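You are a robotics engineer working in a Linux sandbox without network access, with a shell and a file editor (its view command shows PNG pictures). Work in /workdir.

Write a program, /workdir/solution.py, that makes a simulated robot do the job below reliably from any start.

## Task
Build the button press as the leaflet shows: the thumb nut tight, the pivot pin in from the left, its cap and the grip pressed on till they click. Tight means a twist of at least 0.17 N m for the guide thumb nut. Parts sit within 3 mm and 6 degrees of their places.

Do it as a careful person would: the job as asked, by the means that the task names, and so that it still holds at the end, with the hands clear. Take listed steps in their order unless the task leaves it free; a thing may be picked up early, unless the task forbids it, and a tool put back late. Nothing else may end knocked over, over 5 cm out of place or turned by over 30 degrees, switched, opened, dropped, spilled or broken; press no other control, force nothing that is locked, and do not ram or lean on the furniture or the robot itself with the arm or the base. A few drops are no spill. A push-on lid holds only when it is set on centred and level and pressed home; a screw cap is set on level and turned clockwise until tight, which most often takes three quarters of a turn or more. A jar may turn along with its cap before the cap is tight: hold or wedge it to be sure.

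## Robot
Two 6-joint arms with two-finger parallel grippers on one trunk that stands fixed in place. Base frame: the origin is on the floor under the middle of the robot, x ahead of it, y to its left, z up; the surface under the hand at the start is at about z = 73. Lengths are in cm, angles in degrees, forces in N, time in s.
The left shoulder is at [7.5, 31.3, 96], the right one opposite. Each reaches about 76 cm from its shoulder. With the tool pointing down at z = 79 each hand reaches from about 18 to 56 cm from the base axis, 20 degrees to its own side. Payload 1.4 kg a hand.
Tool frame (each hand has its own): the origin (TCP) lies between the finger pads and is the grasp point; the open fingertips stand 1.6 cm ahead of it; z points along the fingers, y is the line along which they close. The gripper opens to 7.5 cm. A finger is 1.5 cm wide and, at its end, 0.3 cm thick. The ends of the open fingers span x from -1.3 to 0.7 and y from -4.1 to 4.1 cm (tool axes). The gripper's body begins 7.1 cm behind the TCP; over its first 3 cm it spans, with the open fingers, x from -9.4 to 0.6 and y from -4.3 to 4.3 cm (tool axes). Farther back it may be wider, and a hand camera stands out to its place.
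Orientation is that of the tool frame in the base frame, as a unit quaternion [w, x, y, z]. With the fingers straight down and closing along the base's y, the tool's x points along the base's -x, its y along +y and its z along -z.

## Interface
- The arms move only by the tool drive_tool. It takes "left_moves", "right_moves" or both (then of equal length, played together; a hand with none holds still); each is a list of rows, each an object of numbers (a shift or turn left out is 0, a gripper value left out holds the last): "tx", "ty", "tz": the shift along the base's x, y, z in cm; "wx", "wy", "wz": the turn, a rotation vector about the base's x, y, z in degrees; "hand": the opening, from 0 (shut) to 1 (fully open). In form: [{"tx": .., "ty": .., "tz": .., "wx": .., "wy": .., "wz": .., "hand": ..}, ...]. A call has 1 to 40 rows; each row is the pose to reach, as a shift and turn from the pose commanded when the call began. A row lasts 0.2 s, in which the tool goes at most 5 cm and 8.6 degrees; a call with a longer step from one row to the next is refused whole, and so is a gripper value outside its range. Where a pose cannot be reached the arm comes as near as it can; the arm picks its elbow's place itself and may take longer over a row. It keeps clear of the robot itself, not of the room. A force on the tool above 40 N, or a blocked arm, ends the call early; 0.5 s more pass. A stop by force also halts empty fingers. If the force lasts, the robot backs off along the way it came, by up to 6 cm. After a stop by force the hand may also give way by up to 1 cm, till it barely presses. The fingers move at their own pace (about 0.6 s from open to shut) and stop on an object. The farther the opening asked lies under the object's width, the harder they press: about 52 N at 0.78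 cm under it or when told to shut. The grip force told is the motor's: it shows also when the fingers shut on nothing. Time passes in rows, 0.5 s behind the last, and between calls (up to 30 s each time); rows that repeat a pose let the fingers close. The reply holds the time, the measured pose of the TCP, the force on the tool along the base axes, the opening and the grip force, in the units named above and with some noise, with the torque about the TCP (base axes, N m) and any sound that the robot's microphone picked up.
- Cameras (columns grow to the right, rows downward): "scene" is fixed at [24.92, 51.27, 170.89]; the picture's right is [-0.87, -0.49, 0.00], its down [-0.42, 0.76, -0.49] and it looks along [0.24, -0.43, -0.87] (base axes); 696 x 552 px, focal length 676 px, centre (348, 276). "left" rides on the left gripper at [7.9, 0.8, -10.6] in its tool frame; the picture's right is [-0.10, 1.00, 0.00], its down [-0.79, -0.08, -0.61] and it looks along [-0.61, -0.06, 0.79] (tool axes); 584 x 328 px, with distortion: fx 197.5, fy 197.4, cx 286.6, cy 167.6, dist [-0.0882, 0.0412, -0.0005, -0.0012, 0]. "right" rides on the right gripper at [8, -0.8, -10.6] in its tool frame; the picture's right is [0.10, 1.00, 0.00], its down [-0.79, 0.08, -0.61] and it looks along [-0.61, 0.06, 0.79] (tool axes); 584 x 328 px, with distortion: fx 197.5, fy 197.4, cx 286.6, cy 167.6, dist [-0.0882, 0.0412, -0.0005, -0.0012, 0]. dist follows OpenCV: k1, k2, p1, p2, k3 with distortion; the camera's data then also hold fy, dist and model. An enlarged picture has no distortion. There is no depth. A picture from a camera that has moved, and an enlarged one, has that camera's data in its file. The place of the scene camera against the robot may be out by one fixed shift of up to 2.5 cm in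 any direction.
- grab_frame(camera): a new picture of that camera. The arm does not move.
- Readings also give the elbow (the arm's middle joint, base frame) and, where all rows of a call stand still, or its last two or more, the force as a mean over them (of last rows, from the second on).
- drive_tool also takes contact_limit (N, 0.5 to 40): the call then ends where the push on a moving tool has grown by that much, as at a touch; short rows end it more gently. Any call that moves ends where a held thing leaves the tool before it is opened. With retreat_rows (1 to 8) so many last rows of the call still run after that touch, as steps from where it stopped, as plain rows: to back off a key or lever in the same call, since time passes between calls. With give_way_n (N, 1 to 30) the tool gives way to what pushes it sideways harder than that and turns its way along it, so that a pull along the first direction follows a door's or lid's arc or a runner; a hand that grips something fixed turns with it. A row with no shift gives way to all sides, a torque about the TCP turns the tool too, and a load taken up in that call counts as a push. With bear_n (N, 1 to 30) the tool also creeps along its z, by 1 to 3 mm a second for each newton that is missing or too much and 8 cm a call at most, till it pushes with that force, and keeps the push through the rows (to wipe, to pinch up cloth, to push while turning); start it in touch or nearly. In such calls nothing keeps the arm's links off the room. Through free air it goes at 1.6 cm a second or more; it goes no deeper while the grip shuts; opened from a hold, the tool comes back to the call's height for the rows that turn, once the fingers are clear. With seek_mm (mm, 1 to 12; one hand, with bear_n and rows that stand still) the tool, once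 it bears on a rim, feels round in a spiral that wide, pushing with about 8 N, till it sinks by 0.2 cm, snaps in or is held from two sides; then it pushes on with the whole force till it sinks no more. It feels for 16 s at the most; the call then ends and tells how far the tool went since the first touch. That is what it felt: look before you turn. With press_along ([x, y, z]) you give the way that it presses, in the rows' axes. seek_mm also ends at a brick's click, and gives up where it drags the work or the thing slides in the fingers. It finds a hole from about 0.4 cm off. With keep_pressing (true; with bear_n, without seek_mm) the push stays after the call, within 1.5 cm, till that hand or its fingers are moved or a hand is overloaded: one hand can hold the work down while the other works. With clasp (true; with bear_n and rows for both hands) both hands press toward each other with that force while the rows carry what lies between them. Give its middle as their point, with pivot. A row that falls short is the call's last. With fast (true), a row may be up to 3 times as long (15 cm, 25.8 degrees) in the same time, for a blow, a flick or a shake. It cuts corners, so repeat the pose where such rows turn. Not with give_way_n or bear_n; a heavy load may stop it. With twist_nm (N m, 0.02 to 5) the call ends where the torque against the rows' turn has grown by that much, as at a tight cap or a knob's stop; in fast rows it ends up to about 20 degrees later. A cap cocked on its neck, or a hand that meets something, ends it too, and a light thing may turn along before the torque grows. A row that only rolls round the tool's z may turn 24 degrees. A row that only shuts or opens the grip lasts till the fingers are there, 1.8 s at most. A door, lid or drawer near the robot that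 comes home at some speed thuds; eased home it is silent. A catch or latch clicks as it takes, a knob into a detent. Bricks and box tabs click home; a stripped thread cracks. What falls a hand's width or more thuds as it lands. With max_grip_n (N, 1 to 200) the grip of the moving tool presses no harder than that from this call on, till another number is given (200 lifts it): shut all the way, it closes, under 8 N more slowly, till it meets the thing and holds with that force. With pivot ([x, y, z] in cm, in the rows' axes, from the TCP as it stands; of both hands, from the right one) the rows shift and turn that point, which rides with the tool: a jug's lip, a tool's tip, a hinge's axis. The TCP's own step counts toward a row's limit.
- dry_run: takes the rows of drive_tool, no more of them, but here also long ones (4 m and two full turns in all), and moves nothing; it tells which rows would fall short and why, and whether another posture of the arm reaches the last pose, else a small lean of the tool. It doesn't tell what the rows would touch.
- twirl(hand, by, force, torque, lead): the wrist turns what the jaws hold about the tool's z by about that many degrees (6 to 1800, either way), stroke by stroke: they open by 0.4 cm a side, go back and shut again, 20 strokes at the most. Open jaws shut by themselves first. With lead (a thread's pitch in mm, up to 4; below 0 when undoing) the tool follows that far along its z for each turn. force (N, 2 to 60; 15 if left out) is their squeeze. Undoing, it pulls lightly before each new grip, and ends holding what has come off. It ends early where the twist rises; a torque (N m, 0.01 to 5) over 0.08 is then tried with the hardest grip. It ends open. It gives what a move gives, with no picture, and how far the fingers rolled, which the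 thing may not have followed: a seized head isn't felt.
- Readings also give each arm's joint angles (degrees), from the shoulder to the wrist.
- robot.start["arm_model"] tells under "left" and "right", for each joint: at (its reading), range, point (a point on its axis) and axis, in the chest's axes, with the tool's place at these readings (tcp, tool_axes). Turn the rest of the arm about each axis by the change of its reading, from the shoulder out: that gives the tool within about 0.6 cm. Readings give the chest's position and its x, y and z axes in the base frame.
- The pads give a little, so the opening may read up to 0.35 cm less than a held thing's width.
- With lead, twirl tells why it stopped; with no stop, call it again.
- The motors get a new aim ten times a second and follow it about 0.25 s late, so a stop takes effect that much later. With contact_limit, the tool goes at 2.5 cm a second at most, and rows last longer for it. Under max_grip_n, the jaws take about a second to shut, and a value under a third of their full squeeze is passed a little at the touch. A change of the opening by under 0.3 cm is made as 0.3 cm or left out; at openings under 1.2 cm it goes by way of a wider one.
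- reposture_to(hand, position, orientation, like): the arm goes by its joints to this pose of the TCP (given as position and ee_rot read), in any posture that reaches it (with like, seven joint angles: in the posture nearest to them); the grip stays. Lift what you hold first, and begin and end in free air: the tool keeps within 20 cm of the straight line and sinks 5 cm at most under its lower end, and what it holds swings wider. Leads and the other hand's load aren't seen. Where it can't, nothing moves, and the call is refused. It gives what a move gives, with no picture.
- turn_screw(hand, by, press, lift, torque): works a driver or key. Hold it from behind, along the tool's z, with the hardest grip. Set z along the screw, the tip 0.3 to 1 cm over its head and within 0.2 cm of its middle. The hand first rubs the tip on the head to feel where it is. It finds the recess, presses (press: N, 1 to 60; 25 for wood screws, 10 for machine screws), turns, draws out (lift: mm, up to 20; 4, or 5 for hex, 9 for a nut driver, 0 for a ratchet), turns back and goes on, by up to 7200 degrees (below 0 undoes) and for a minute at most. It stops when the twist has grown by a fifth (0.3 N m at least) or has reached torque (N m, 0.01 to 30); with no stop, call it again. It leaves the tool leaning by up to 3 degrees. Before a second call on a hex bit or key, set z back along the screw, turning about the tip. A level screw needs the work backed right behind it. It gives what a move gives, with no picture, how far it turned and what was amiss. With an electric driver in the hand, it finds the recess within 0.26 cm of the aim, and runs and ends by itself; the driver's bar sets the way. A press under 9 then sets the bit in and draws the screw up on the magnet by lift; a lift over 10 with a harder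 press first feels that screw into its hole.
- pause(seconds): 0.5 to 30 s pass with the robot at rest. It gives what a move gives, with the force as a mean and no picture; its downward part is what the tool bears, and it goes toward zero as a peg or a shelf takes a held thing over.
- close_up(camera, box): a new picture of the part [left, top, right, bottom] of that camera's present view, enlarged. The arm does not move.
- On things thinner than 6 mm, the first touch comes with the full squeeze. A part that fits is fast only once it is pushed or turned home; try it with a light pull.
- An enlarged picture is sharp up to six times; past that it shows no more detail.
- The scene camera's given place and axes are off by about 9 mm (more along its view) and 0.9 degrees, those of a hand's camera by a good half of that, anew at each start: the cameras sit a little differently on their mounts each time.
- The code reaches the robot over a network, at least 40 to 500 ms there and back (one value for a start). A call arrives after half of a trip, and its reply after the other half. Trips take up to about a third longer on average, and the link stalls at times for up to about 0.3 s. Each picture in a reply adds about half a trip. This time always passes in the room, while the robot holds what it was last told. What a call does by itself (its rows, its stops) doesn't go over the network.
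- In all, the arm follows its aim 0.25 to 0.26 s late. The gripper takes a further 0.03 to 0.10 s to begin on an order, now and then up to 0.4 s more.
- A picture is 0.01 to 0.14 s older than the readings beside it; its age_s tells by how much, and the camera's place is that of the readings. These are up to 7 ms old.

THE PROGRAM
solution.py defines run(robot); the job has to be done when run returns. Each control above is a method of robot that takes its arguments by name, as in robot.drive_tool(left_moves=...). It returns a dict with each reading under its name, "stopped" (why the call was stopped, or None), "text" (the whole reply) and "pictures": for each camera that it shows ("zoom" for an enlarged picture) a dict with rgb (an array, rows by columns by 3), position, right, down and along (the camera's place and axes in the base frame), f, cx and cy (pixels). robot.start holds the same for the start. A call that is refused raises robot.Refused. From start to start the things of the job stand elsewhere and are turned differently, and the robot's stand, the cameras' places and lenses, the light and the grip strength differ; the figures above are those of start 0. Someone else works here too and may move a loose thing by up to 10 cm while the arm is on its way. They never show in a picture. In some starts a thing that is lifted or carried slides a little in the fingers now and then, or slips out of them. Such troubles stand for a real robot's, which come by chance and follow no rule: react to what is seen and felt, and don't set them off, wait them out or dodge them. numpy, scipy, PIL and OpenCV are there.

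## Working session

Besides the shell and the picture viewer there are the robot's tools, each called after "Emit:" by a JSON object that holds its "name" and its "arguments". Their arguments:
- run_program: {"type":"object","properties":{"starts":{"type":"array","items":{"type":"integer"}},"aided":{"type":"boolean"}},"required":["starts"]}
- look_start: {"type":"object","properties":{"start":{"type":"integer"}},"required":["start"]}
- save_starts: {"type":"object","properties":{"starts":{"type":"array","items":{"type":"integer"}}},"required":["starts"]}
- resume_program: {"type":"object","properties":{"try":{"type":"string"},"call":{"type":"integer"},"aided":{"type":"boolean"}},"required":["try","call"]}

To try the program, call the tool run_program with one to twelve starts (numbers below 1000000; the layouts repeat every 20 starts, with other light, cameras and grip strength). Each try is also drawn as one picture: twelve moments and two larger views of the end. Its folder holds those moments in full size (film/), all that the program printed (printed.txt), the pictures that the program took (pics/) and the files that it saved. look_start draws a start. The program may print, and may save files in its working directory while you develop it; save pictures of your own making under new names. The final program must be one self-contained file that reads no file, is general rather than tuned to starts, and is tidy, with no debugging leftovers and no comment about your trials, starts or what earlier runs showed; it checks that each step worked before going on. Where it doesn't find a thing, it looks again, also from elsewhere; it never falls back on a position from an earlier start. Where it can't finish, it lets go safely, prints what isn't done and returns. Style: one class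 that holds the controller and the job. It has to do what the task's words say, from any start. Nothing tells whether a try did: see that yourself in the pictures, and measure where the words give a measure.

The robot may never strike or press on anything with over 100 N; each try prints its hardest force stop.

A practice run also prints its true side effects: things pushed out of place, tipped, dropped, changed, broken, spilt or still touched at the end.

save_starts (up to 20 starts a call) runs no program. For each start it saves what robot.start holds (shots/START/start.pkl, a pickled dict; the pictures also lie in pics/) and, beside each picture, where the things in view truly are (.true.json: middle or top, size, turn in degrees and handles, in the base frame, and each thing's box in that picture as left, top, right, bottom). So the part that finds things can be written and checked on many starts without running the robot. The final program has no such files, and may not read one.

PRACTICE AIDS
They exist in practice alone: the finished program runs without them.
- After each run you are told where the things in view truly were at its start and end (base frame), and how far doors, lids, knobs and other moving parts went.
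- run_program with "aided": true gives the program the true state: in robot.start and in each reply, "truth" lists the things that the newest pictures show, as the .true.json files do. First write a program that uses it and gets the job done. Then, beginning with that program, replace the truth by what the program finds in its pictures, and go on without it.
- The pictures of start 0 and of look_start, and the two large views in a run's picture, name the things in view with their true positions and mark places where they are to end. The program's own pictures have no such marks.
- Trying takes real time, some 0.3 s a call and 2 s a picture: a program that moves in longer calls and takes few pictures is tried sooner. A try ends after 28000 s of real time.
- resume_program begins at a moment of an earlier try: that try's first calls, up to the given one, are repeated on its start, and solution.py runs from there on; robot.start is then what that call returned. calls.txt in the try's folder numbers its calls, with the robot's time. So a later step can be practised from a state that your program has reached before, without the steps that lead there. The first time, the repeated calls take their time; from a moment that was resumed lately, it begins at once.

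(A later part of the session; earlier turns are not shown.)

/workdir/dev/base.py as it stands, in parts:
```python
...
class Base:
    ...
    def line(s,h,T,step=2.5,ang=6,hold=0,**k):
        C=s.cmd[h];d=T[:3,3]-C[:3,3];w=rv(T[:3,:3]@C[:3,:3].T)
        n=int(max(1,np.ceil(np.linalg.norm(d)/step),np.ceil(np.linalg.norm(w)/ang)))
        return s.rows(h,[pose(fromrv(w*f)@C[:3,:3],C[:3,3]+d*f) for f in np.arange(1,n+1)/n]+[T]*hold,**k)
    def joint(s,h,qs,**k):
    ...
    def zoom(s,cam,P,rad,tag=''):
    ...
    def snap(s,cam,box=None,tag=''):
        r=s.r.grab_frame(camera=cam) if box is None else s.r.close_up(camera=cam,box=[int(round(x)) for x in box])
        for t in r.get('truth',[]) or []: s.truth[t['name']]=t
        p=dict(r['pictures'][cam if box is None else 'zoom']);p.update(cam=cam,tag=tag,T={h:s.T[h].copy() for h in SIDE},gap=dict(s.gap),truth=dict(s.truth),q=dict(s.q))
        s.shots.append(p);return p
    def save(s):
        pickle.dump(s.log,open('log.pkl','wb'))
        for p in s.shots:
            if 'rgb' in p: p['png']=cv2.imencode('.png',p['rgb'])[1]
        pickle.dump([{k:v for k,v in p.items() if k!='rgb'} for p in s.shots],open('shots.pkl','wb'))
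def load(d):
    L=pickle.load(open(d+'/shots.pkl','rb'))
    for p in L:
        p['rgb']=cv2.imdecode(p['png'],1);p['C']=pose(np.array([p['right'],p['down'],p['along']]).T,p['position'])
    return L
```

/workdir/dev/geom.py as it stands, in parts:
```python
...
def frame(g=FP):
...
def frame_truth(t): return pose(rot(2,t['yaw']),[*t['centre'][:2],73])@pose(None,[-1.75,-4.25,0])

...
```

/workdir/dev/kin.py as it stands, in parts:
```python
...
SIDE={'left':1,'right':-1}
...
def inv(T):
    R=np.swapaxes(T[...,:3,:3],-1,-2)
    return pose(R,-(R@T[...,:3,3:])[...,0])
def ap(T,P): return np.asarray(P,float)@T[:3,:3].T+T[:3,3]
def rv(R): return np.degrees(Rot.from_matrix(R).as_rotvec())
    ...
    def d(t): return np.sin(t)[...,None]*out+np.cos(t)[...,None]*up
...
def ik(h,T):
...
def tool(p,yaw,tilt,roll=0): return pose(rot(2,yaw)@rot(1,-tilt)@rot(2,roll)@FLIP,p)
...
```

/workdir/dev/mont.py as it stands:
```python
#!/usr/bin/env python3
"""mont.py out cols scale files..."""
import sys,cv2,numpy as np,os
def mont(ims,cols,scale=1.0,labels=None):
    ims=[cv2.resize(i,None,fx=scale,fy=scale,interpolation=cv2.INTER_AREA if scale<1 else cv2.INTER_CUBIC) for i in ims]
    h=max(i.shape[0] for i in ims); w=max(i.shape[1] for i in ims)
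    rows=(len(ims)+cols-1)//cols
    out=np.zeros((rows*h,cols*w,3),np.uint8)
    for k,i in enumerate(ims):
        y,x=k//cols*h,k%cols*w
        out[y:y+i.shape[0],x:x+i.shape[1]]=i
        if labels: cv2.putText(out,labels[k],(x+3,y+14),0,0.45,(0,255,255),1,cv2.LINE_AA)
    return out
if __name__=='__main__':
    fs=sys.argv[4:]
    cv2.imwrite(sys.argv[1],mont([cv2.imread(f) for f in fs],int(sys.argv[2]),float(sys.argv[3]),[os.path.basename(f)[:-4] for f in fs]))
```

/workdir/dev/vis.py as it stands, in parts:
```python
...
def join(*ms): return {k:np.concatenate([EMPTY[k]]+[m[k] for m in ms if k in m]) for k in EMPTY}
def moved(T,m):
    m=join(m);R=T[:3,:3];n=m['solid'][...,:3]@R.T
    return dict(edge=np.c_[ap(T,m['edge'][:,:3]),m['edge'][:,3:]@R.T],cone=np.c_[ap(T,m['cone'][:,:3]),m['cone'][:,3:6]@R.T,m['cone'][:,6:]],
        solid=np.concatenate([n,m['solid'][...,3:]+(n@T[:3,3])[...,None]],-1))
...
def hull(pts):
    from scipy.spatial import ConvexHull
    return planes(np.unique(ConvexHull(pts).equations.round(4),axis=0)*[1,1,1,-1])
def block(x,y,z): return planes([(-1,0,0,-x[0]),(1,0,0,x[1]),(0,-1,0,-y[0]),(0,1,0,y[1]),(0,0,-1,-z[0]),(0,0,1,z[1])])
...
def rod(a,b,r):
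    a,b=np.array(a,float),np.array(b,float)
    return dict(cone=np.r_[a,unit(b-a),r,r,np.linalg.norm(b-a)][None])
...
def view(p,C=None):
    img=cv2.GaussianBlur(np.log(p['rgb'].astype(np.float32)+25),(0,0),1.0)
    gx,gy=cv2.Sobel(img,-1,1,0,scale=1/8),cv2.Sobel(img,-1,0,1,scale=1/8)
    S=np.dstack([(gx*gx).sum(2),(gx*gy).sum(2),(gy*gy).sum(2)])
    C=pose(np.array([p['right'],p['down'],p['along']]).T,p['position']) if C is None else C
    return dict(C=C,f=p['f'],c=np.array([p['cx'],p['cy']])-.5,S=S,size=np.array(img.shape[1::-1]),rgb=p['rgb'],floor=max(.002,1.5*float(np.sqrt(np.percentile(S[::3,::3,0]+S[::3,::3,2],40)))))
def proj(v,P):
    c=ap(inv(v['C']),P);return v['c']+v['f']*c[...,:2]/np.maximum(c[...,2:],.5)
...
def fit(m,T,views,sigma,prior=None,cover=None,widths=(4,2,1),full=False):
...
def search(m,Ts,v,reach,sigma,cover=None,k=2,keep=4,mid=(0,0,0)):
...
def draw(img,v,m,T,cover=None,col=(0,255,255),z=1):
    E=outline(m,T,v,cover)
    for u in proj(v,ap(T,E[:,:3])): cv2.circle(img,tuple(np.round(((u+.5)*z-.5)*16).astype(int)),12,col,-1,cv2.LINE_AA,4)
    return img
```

View /tmp/a.png

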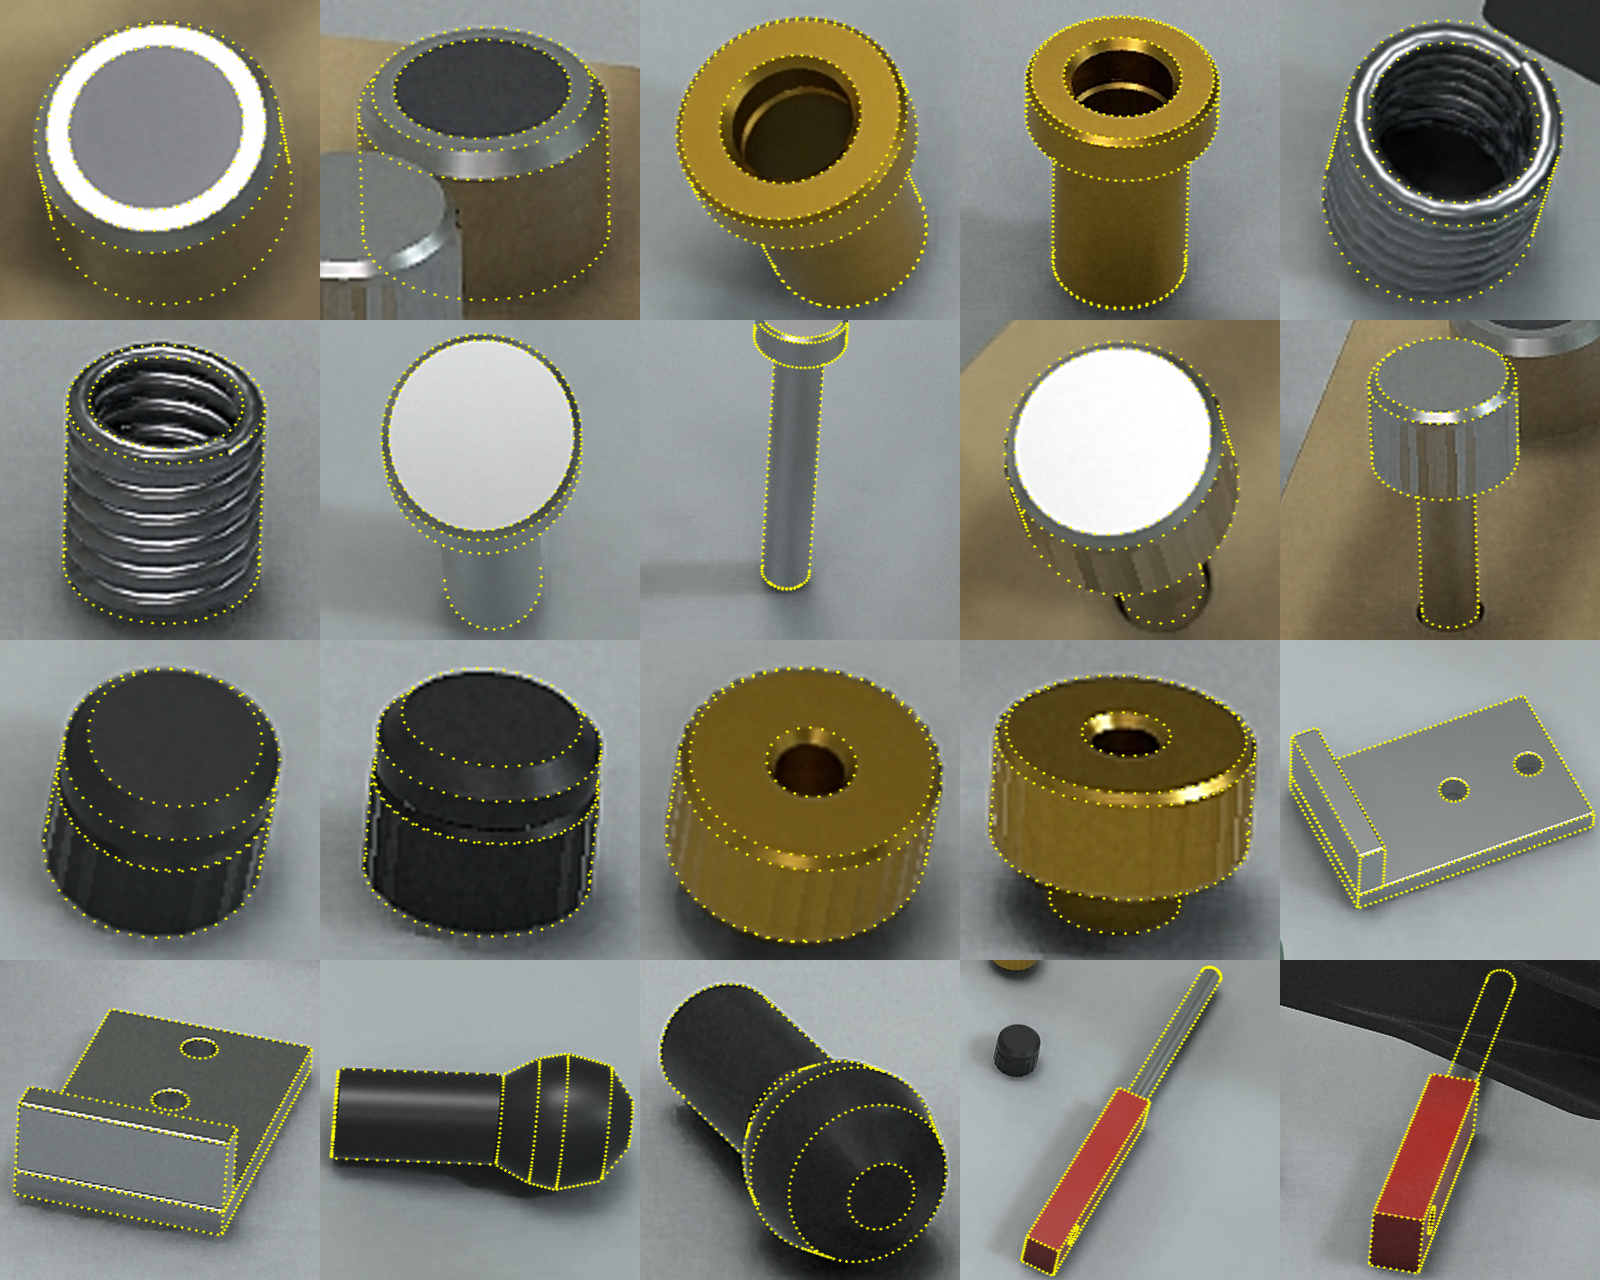

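```bash
cd /workdir
cat > solution.py <<'E'
import sys; sys.path.insert(0,'/workdir/dev')
from base import *
from geom import *
def run(robot):
    s=Base(robot);h='right'
    s.joint(h,[[s.q[h][0],-20,100,50,0,0]])
    eye=s.raw['scene']['position'];p=np.array([52,-14,108.])
    for hand in (1,0):
      for roll in (0,90,-90):
        T=tool(p,20,105,roll);s.joint(h,[ik(h,T)[0]],hand=hand);s.line(h,T,hold=2)
        s.zoom('scene',ap(T,(-2,0,-12)),19,f'g{roll}');s.zoom('scene',ap(T,(-3,0,-3)),1,f'f{roll}')
    F=frame_truth(s.truth['press frame'])
    for hand in (1,.66,.33,0):
        s.line(h,T,hold=3,hand=hand);s.snap(h,[190,110,390,222],'fing');s.snap(h,[0,0,584,328],'fingw')
    s.joint(h,[[0,-20,100,50,0,0]])
    rng=np.random.default_rng(1)
    for h in SIDE:
      n=0
      while n<22:
        c=ap(F,(0,4,12));yaw=rng.uniform(-70,70)-25*SIDE[h];tilt=rng.uniform(25,80);roll=rng.uniform(-80,80)
        T=tool([0,0,0],yaw,tilt,roll);look=T[:3,:3]@[-.61,0,.79];T[:3,3]=c-look*rng.uniform(20,30)+rng.normal(size=3)*2
        q,m=ik(h,T);P=ap(T,[(0,0,2),(9,0,-11),(-9,0,-7)])
        if m<4 or P[:,2].min()<(101 if np.hypot(*(P[:,:2]-c[:2]).T).min()<16 else 88) or P[:,0].min()<24 or T[1,3]*SIDE[h]<-15: continue
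        n+=1;up=q.copy();up[1]-=15;q0=s.q[h].copy();q0[1]-=15;up[3]=min(up[3],70);q0[3]=min(q0[3],70)
        s.joint(h,[q0,up,q]);s.line(h,T,hold=1);s.zoom(h,c,13,'frame')
      s.joint(h,[[s.q[h][0],-20,100,50,0,0],[60*SIDE[h],-20,100,50,0,0]])
    s.save()
E
```

```text
(no output)
```

Emit:
{"name": "run_program", "arguments": {"starts": [4], "aided": true}}

```text
start 4: the program ran to its end; ended at 259 s after 172 calls; force stops 0; side effects: none; picture: runs/011_start4/film.png
truly, at the start (base frame, cm): press frame middle [52.7, -7.7, 85.1], turned 168.0 degrees; lower die middle [55.6, 12.5, 76.4], turned -73.0 degrees; guide bush middle [37.9, 23.2, 74.8], turned -123.0 degrees; return spring middle [35.0, 4.1, 74.2], turned -68.0 degrees; press ram middle [67.5, 24.3, 78.0], turned -103.0 degrees; press lever middle [36.9, -27.3, 74.0], turned 2.0 degrees; pivot pin middle [53.9, 17.8, 77.0], turned -73.0 degrees; edge guide middle [72.0, -46.7, 74.1], turned 36.0 degrees; pivot cap middle [54.9, -26.8, 73.8], turned 25.0 degrees; lever grip middle [58.3, -35.4, 74.4], turned -27.0 degrees; guide thumb nut middle [45.7, -26.8, 73.9], turned -115.0 degrees
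truly, at the end (base frame, cm): press frame middle [52.7, -7.7, 85.1], turned 168.0 degrees; lower die middle [55.6, 12.5, 76.4], turned -73.0 degrees; guide bush middle [37.9, 23.2, 74.8], turned -123.0 degrees; return spring middle [35.0, 4.1, 74.2], turned -68.0 degrees; press ram middle [67.5, 24.3, 78.0], turned -103.0 degrees; press lever middle [36.9, -27.3, 74.0], turned 2.0 degrees; pivot pin middle [53.9, 17.8, 77.0], turned -73.0 degrees; edge guide middle [72.0, -46.7, 74.1], turned 36.0 degrees; pivot cap middle [54.9, -26.8, 73.8], turned 25.0 degrees; lever grip middle [58.3, -35.4, 74.4], turned -27.0 degrees; guide thumb nut middle [45.7, -26.8, 73.9], turned -115.0 degrees
```

```bash
cd /workdir; cat > /tmp/v.py <<'E'
import sys,glob; sys.path.insert(0,'/workdir/dev')
from base import *
from geom import *
from mont import mont
L=load('runs/011_start4');ims=[]
m=frame();
for p in L[:6]+L[6:8]:
    if p['tag'] in('g-90','f-90'): continue
    v=view(p);T=p['T']['right']
    # rectify on the tool's mid plane
    k=22 if p['tag'][0]=='g' else 48
    side='90' in p['tag'];a=np.array([1,0,0]) if side else np.array([0,1,0])
    zz,aa=np.meshgrid((np.arange(792)-660)/k,(np.arange(528)-(264 if not side or k==22 else 440))/k)
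    P=ap(T,zz[...,None]*[0,0,1]+aa[...,None]*a);uv=proj(v,P).astype(np.float32)
    im=cv2.remap(p['rgb'][:,:,::-1],uv,None,cv2.INTER_CUBIC);im=(255*(im/255.)**.6).astype(np.uint8)
    st=2 if k==22 else 1
    for z in range(-30,7,st):
        x=int(660+z*k);cv2.line(im,(x,0),(x,8),(0,0,255));cv2.putText(im,str(z),(x-8,20),0,.35,(0,0,255))
        for b in range(-12,13,st):
            y=int((264 if not side or k==22 else 440)+b*k);cv2.circle(im,(x,y),1,(0,0,255),-1)
            if z==-30: cv2.putText(im,str(b),(2,y+4),0,.35,(0,0,255))
    ims.append(im)
cv2.imwrite('/tmp/a.png',mont(ims,2))
E
python3 /tmp/v.py
```

```text
(no output)
```

View /tmp/a.png

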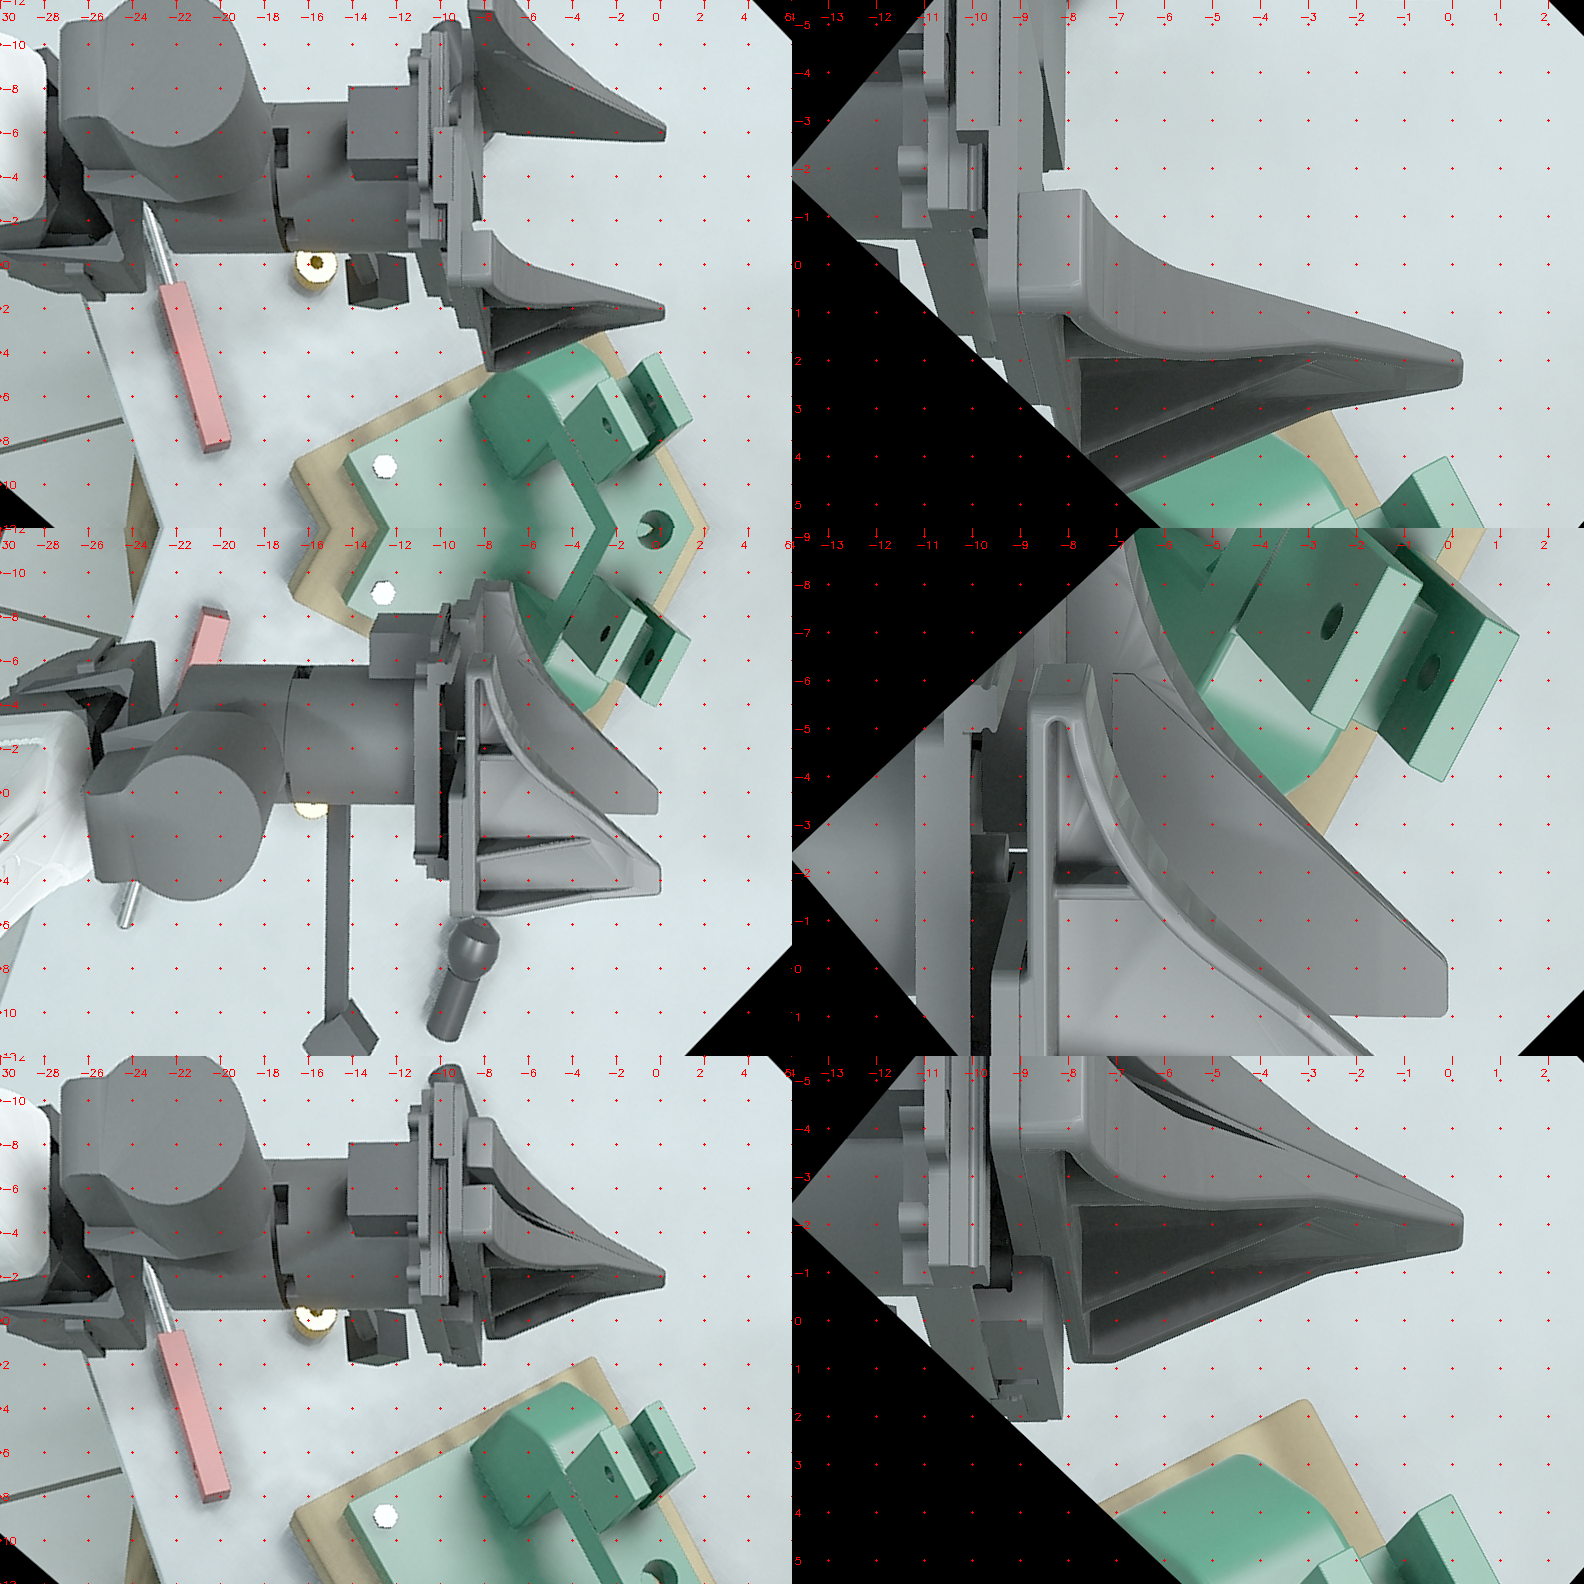

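```bash
cd /workdir; cat >> dev/geom.py <<'E'
def fingers(gap):
    parts=[]
    for s in(-1,1):
        g=gap/2
        parts+=[hull([(x,s*(g+y),z) for x,y,z in[(.65,0,1.6),(.65,.35,1.6),(-.6,0,1.6),(-.6,.35,1.6),(.65,0,-1.4),(.65,.85,-1.4),(-3.4,0,-1.4),(-3.4,.85,-1.4)]]),
           hull([(x,s*(g+y),z) for x,y,z in[(.65,0,-1.4),(.65,.85,-1.4),(-3.4,0,-1.4),(-3.4,.85,-1.4),(.65,0,-7),(.65,3.4,-7),(-9,0,-7),(-9,3,-7)]])]
    return join(*parts,block((-9.4,.6),(-4.3,4.3),(-10,-7)))
E
cat > /tmp/v.py <<'E'
import sys,glob; sys.path.insert(0,'/workdir/dev')
from base import *
from geom import *
from mont import mont
L=load('runs/011_start4');ims=[];D=[]
m=frame()
for p in L:
    if p['tag']!='frame': continue
    v=view(p);h=p['cam'];T=p['T'][h];F=frame_truth(p['truth']['press frame']);cov=moved(T,fingers(p['gap'][h]))
    t=time.time();F1,sc,n,H=search(m,[F],v,80,[2,2,2,4,4,4],cover=cov,mid=(0,4,10),k=4,keep=5)
    F1,sc,n,H=fit(m,F1,[v],[2,2,2,4,4,4],F,cov,widths=(5,3,2,1))
    C=F@inv(F1)@v['C'];d=inv(v['C'])@C
    D.append(dict(h=h,T=T,C0=v['C'],C=C,sc=sc,H=H,F=F))
    if len(D)%4==0: print(h,round(time.time()-t,2),round(sc,2),n,ik(h,T)[0].round(),C[:3,3]-v['C'][:3,3],rv(C[:3,:3]@v['C'][:3,:3].T))
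    ims.append(draw(p['rgb'][:,:,::-1].copy(),v,m,F1,cov))
pickle.dump(D,open('/tmp/D.pkl','wb'));print(np.array([d['sc'] for d in D]))
cv2.imwrite('/tmp/a.png',mont(ims[::5],3))
E
python3 /tmp/v.py
```

```text
left 0.14 0.31 1021 [-13.  49.  45.  69. -33. -97.] [ 2.48 -1.28  1.63] [ 2.83 -2.02 -4.75]
left 0.13 0.65 870 [-51.  22.  90.  45.  27. -29.] [ 0.02 -0.34  1.26] [ 2.19 -1.74 -4.27]
left 0.14 0.62 904 [-48.  13. 105.  18.   7.  82.] [-1.51  0.13 -0.64] [ 2.   -4.46 -3.  ]
left 0.14 0.72 1089 [-26.  20.  75.  59.  -4. -54.] [0.66 0.09 1.09] [ 1.75 -3.26 -4.41]
left 0.19 0.67 1048 [-18.  39.  57.  72. -30. -20.] [ 0.34  0.74 -0.36] [ 0.62 -4.94 -3.97]
right 0.09 0.64 585 [-13.  12.  90.  71.  32.  74.] [-0.5  -0.12  0.08] [-1.94 -1.59 -0.2 ]
right 0.1 0.66 844 [ 13.  -2. 121.  27.  29. -43.] [-0.54  0.82 -0.44] [-0.94 -2.37 -1.07]
right 0.12 0.52 914 [-22. -14. 154.  -6.  40.  86.] [-0.64 -0.13  0.43] [-1.48 -1.52 -1.27]
right 0.11 0.61 885 [  7.  -9. 148. -12.  13.  81.] [-0.74 -0.04  0.34] [-0.4  -2.3  -1.44]
right 0.09 0.61 522 [-7. 22. 84. 69. 32. 51.] [-0.54  0.02 -0.18] [-1.82 -1.82 -0.22]
right 0.1 0.58 735 [ 54.  24.  78.  62. -23. -98.] [-0.44  0.69 -0.25] [ 0.87 -2.29 -0.18]
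[0.63 0.22 0.63 0.31 0.71 0.63 0.62 0.65 0.62 0.69 0.71 0.62 0.25 0.61 0.25 0.72 0.23 0.68 0.65 0.67 0.63 0.67 0.7  0.64 0.64 0.57 0.59 0.66 0.52 0.55 0.68 0.52 0.51
 0.64 0.52 0.61 0.53 0.54 0.51 0.61 0.54 0.54 0.56 0.58]
```

View /tmp/a.png

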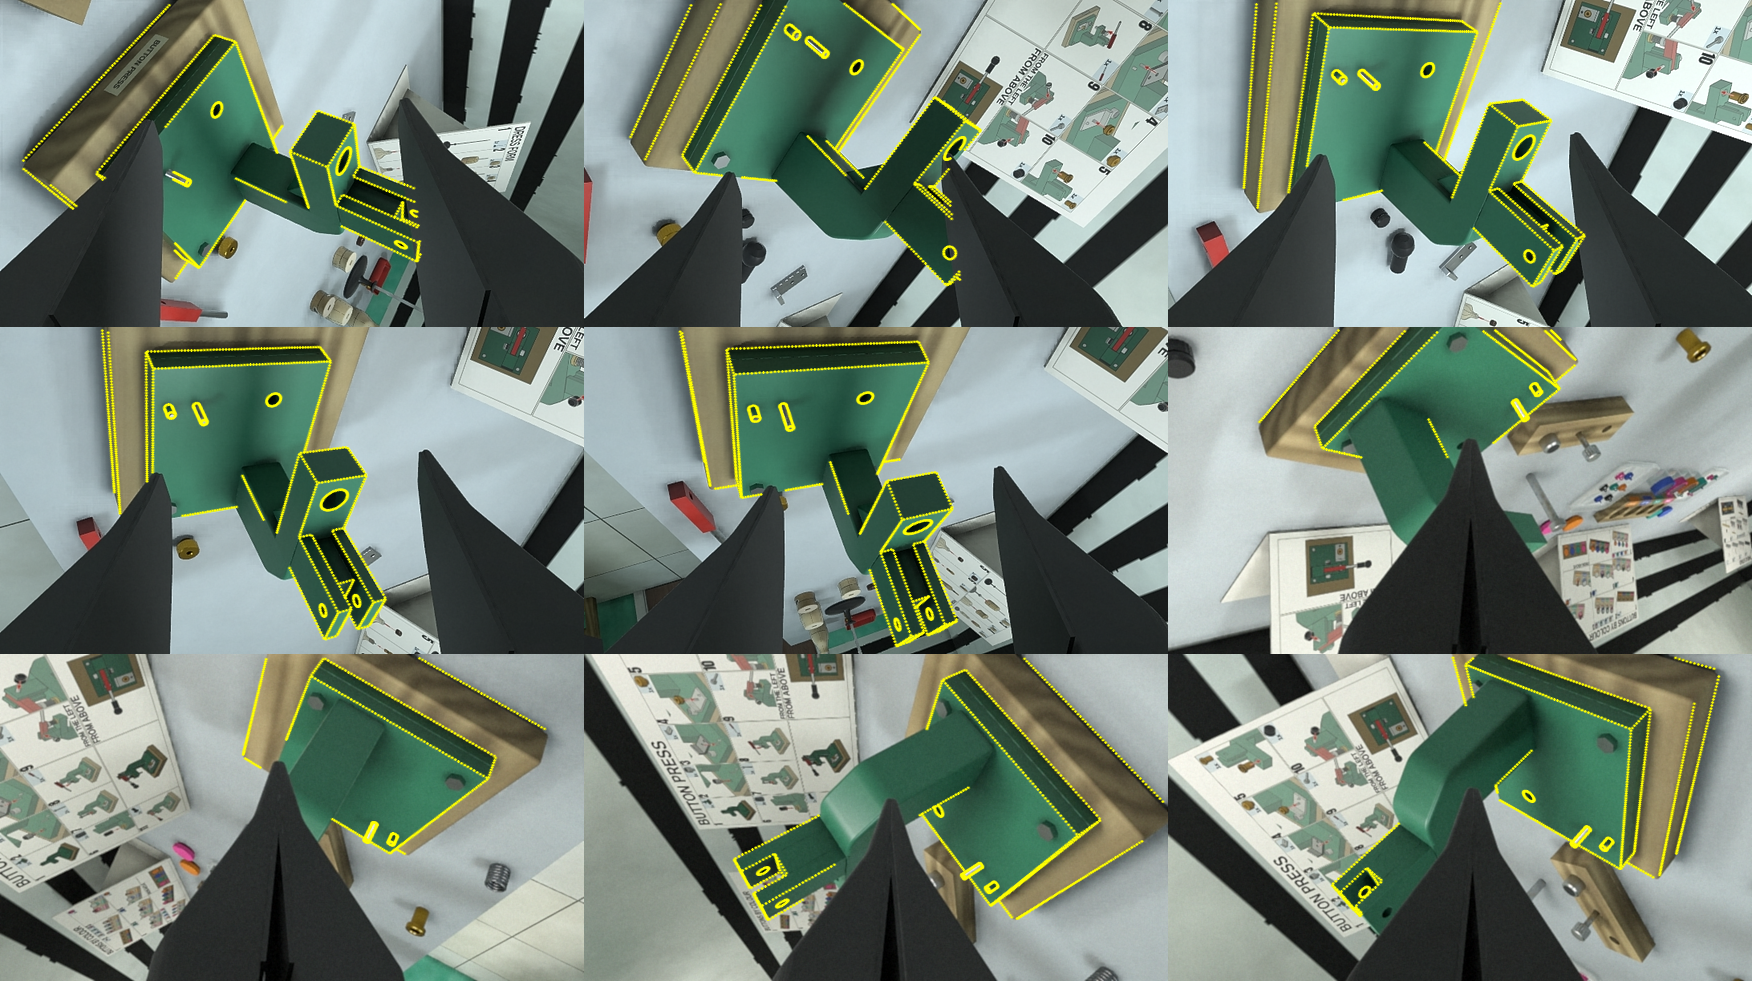

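```bash
cd /workdir; ls; wc -l dev/*.py solution.py
```

```text
dev
pics
runs
shots
solution.py
start0
   32 dev/ba.py
   77 dev/base.py
   48 dev/geom.py
   60 dev/kin.py
   16 dev/mont.py
   14 dev/plot.py
  141 dev/vis.py
   27 solution.py
  415 total
```

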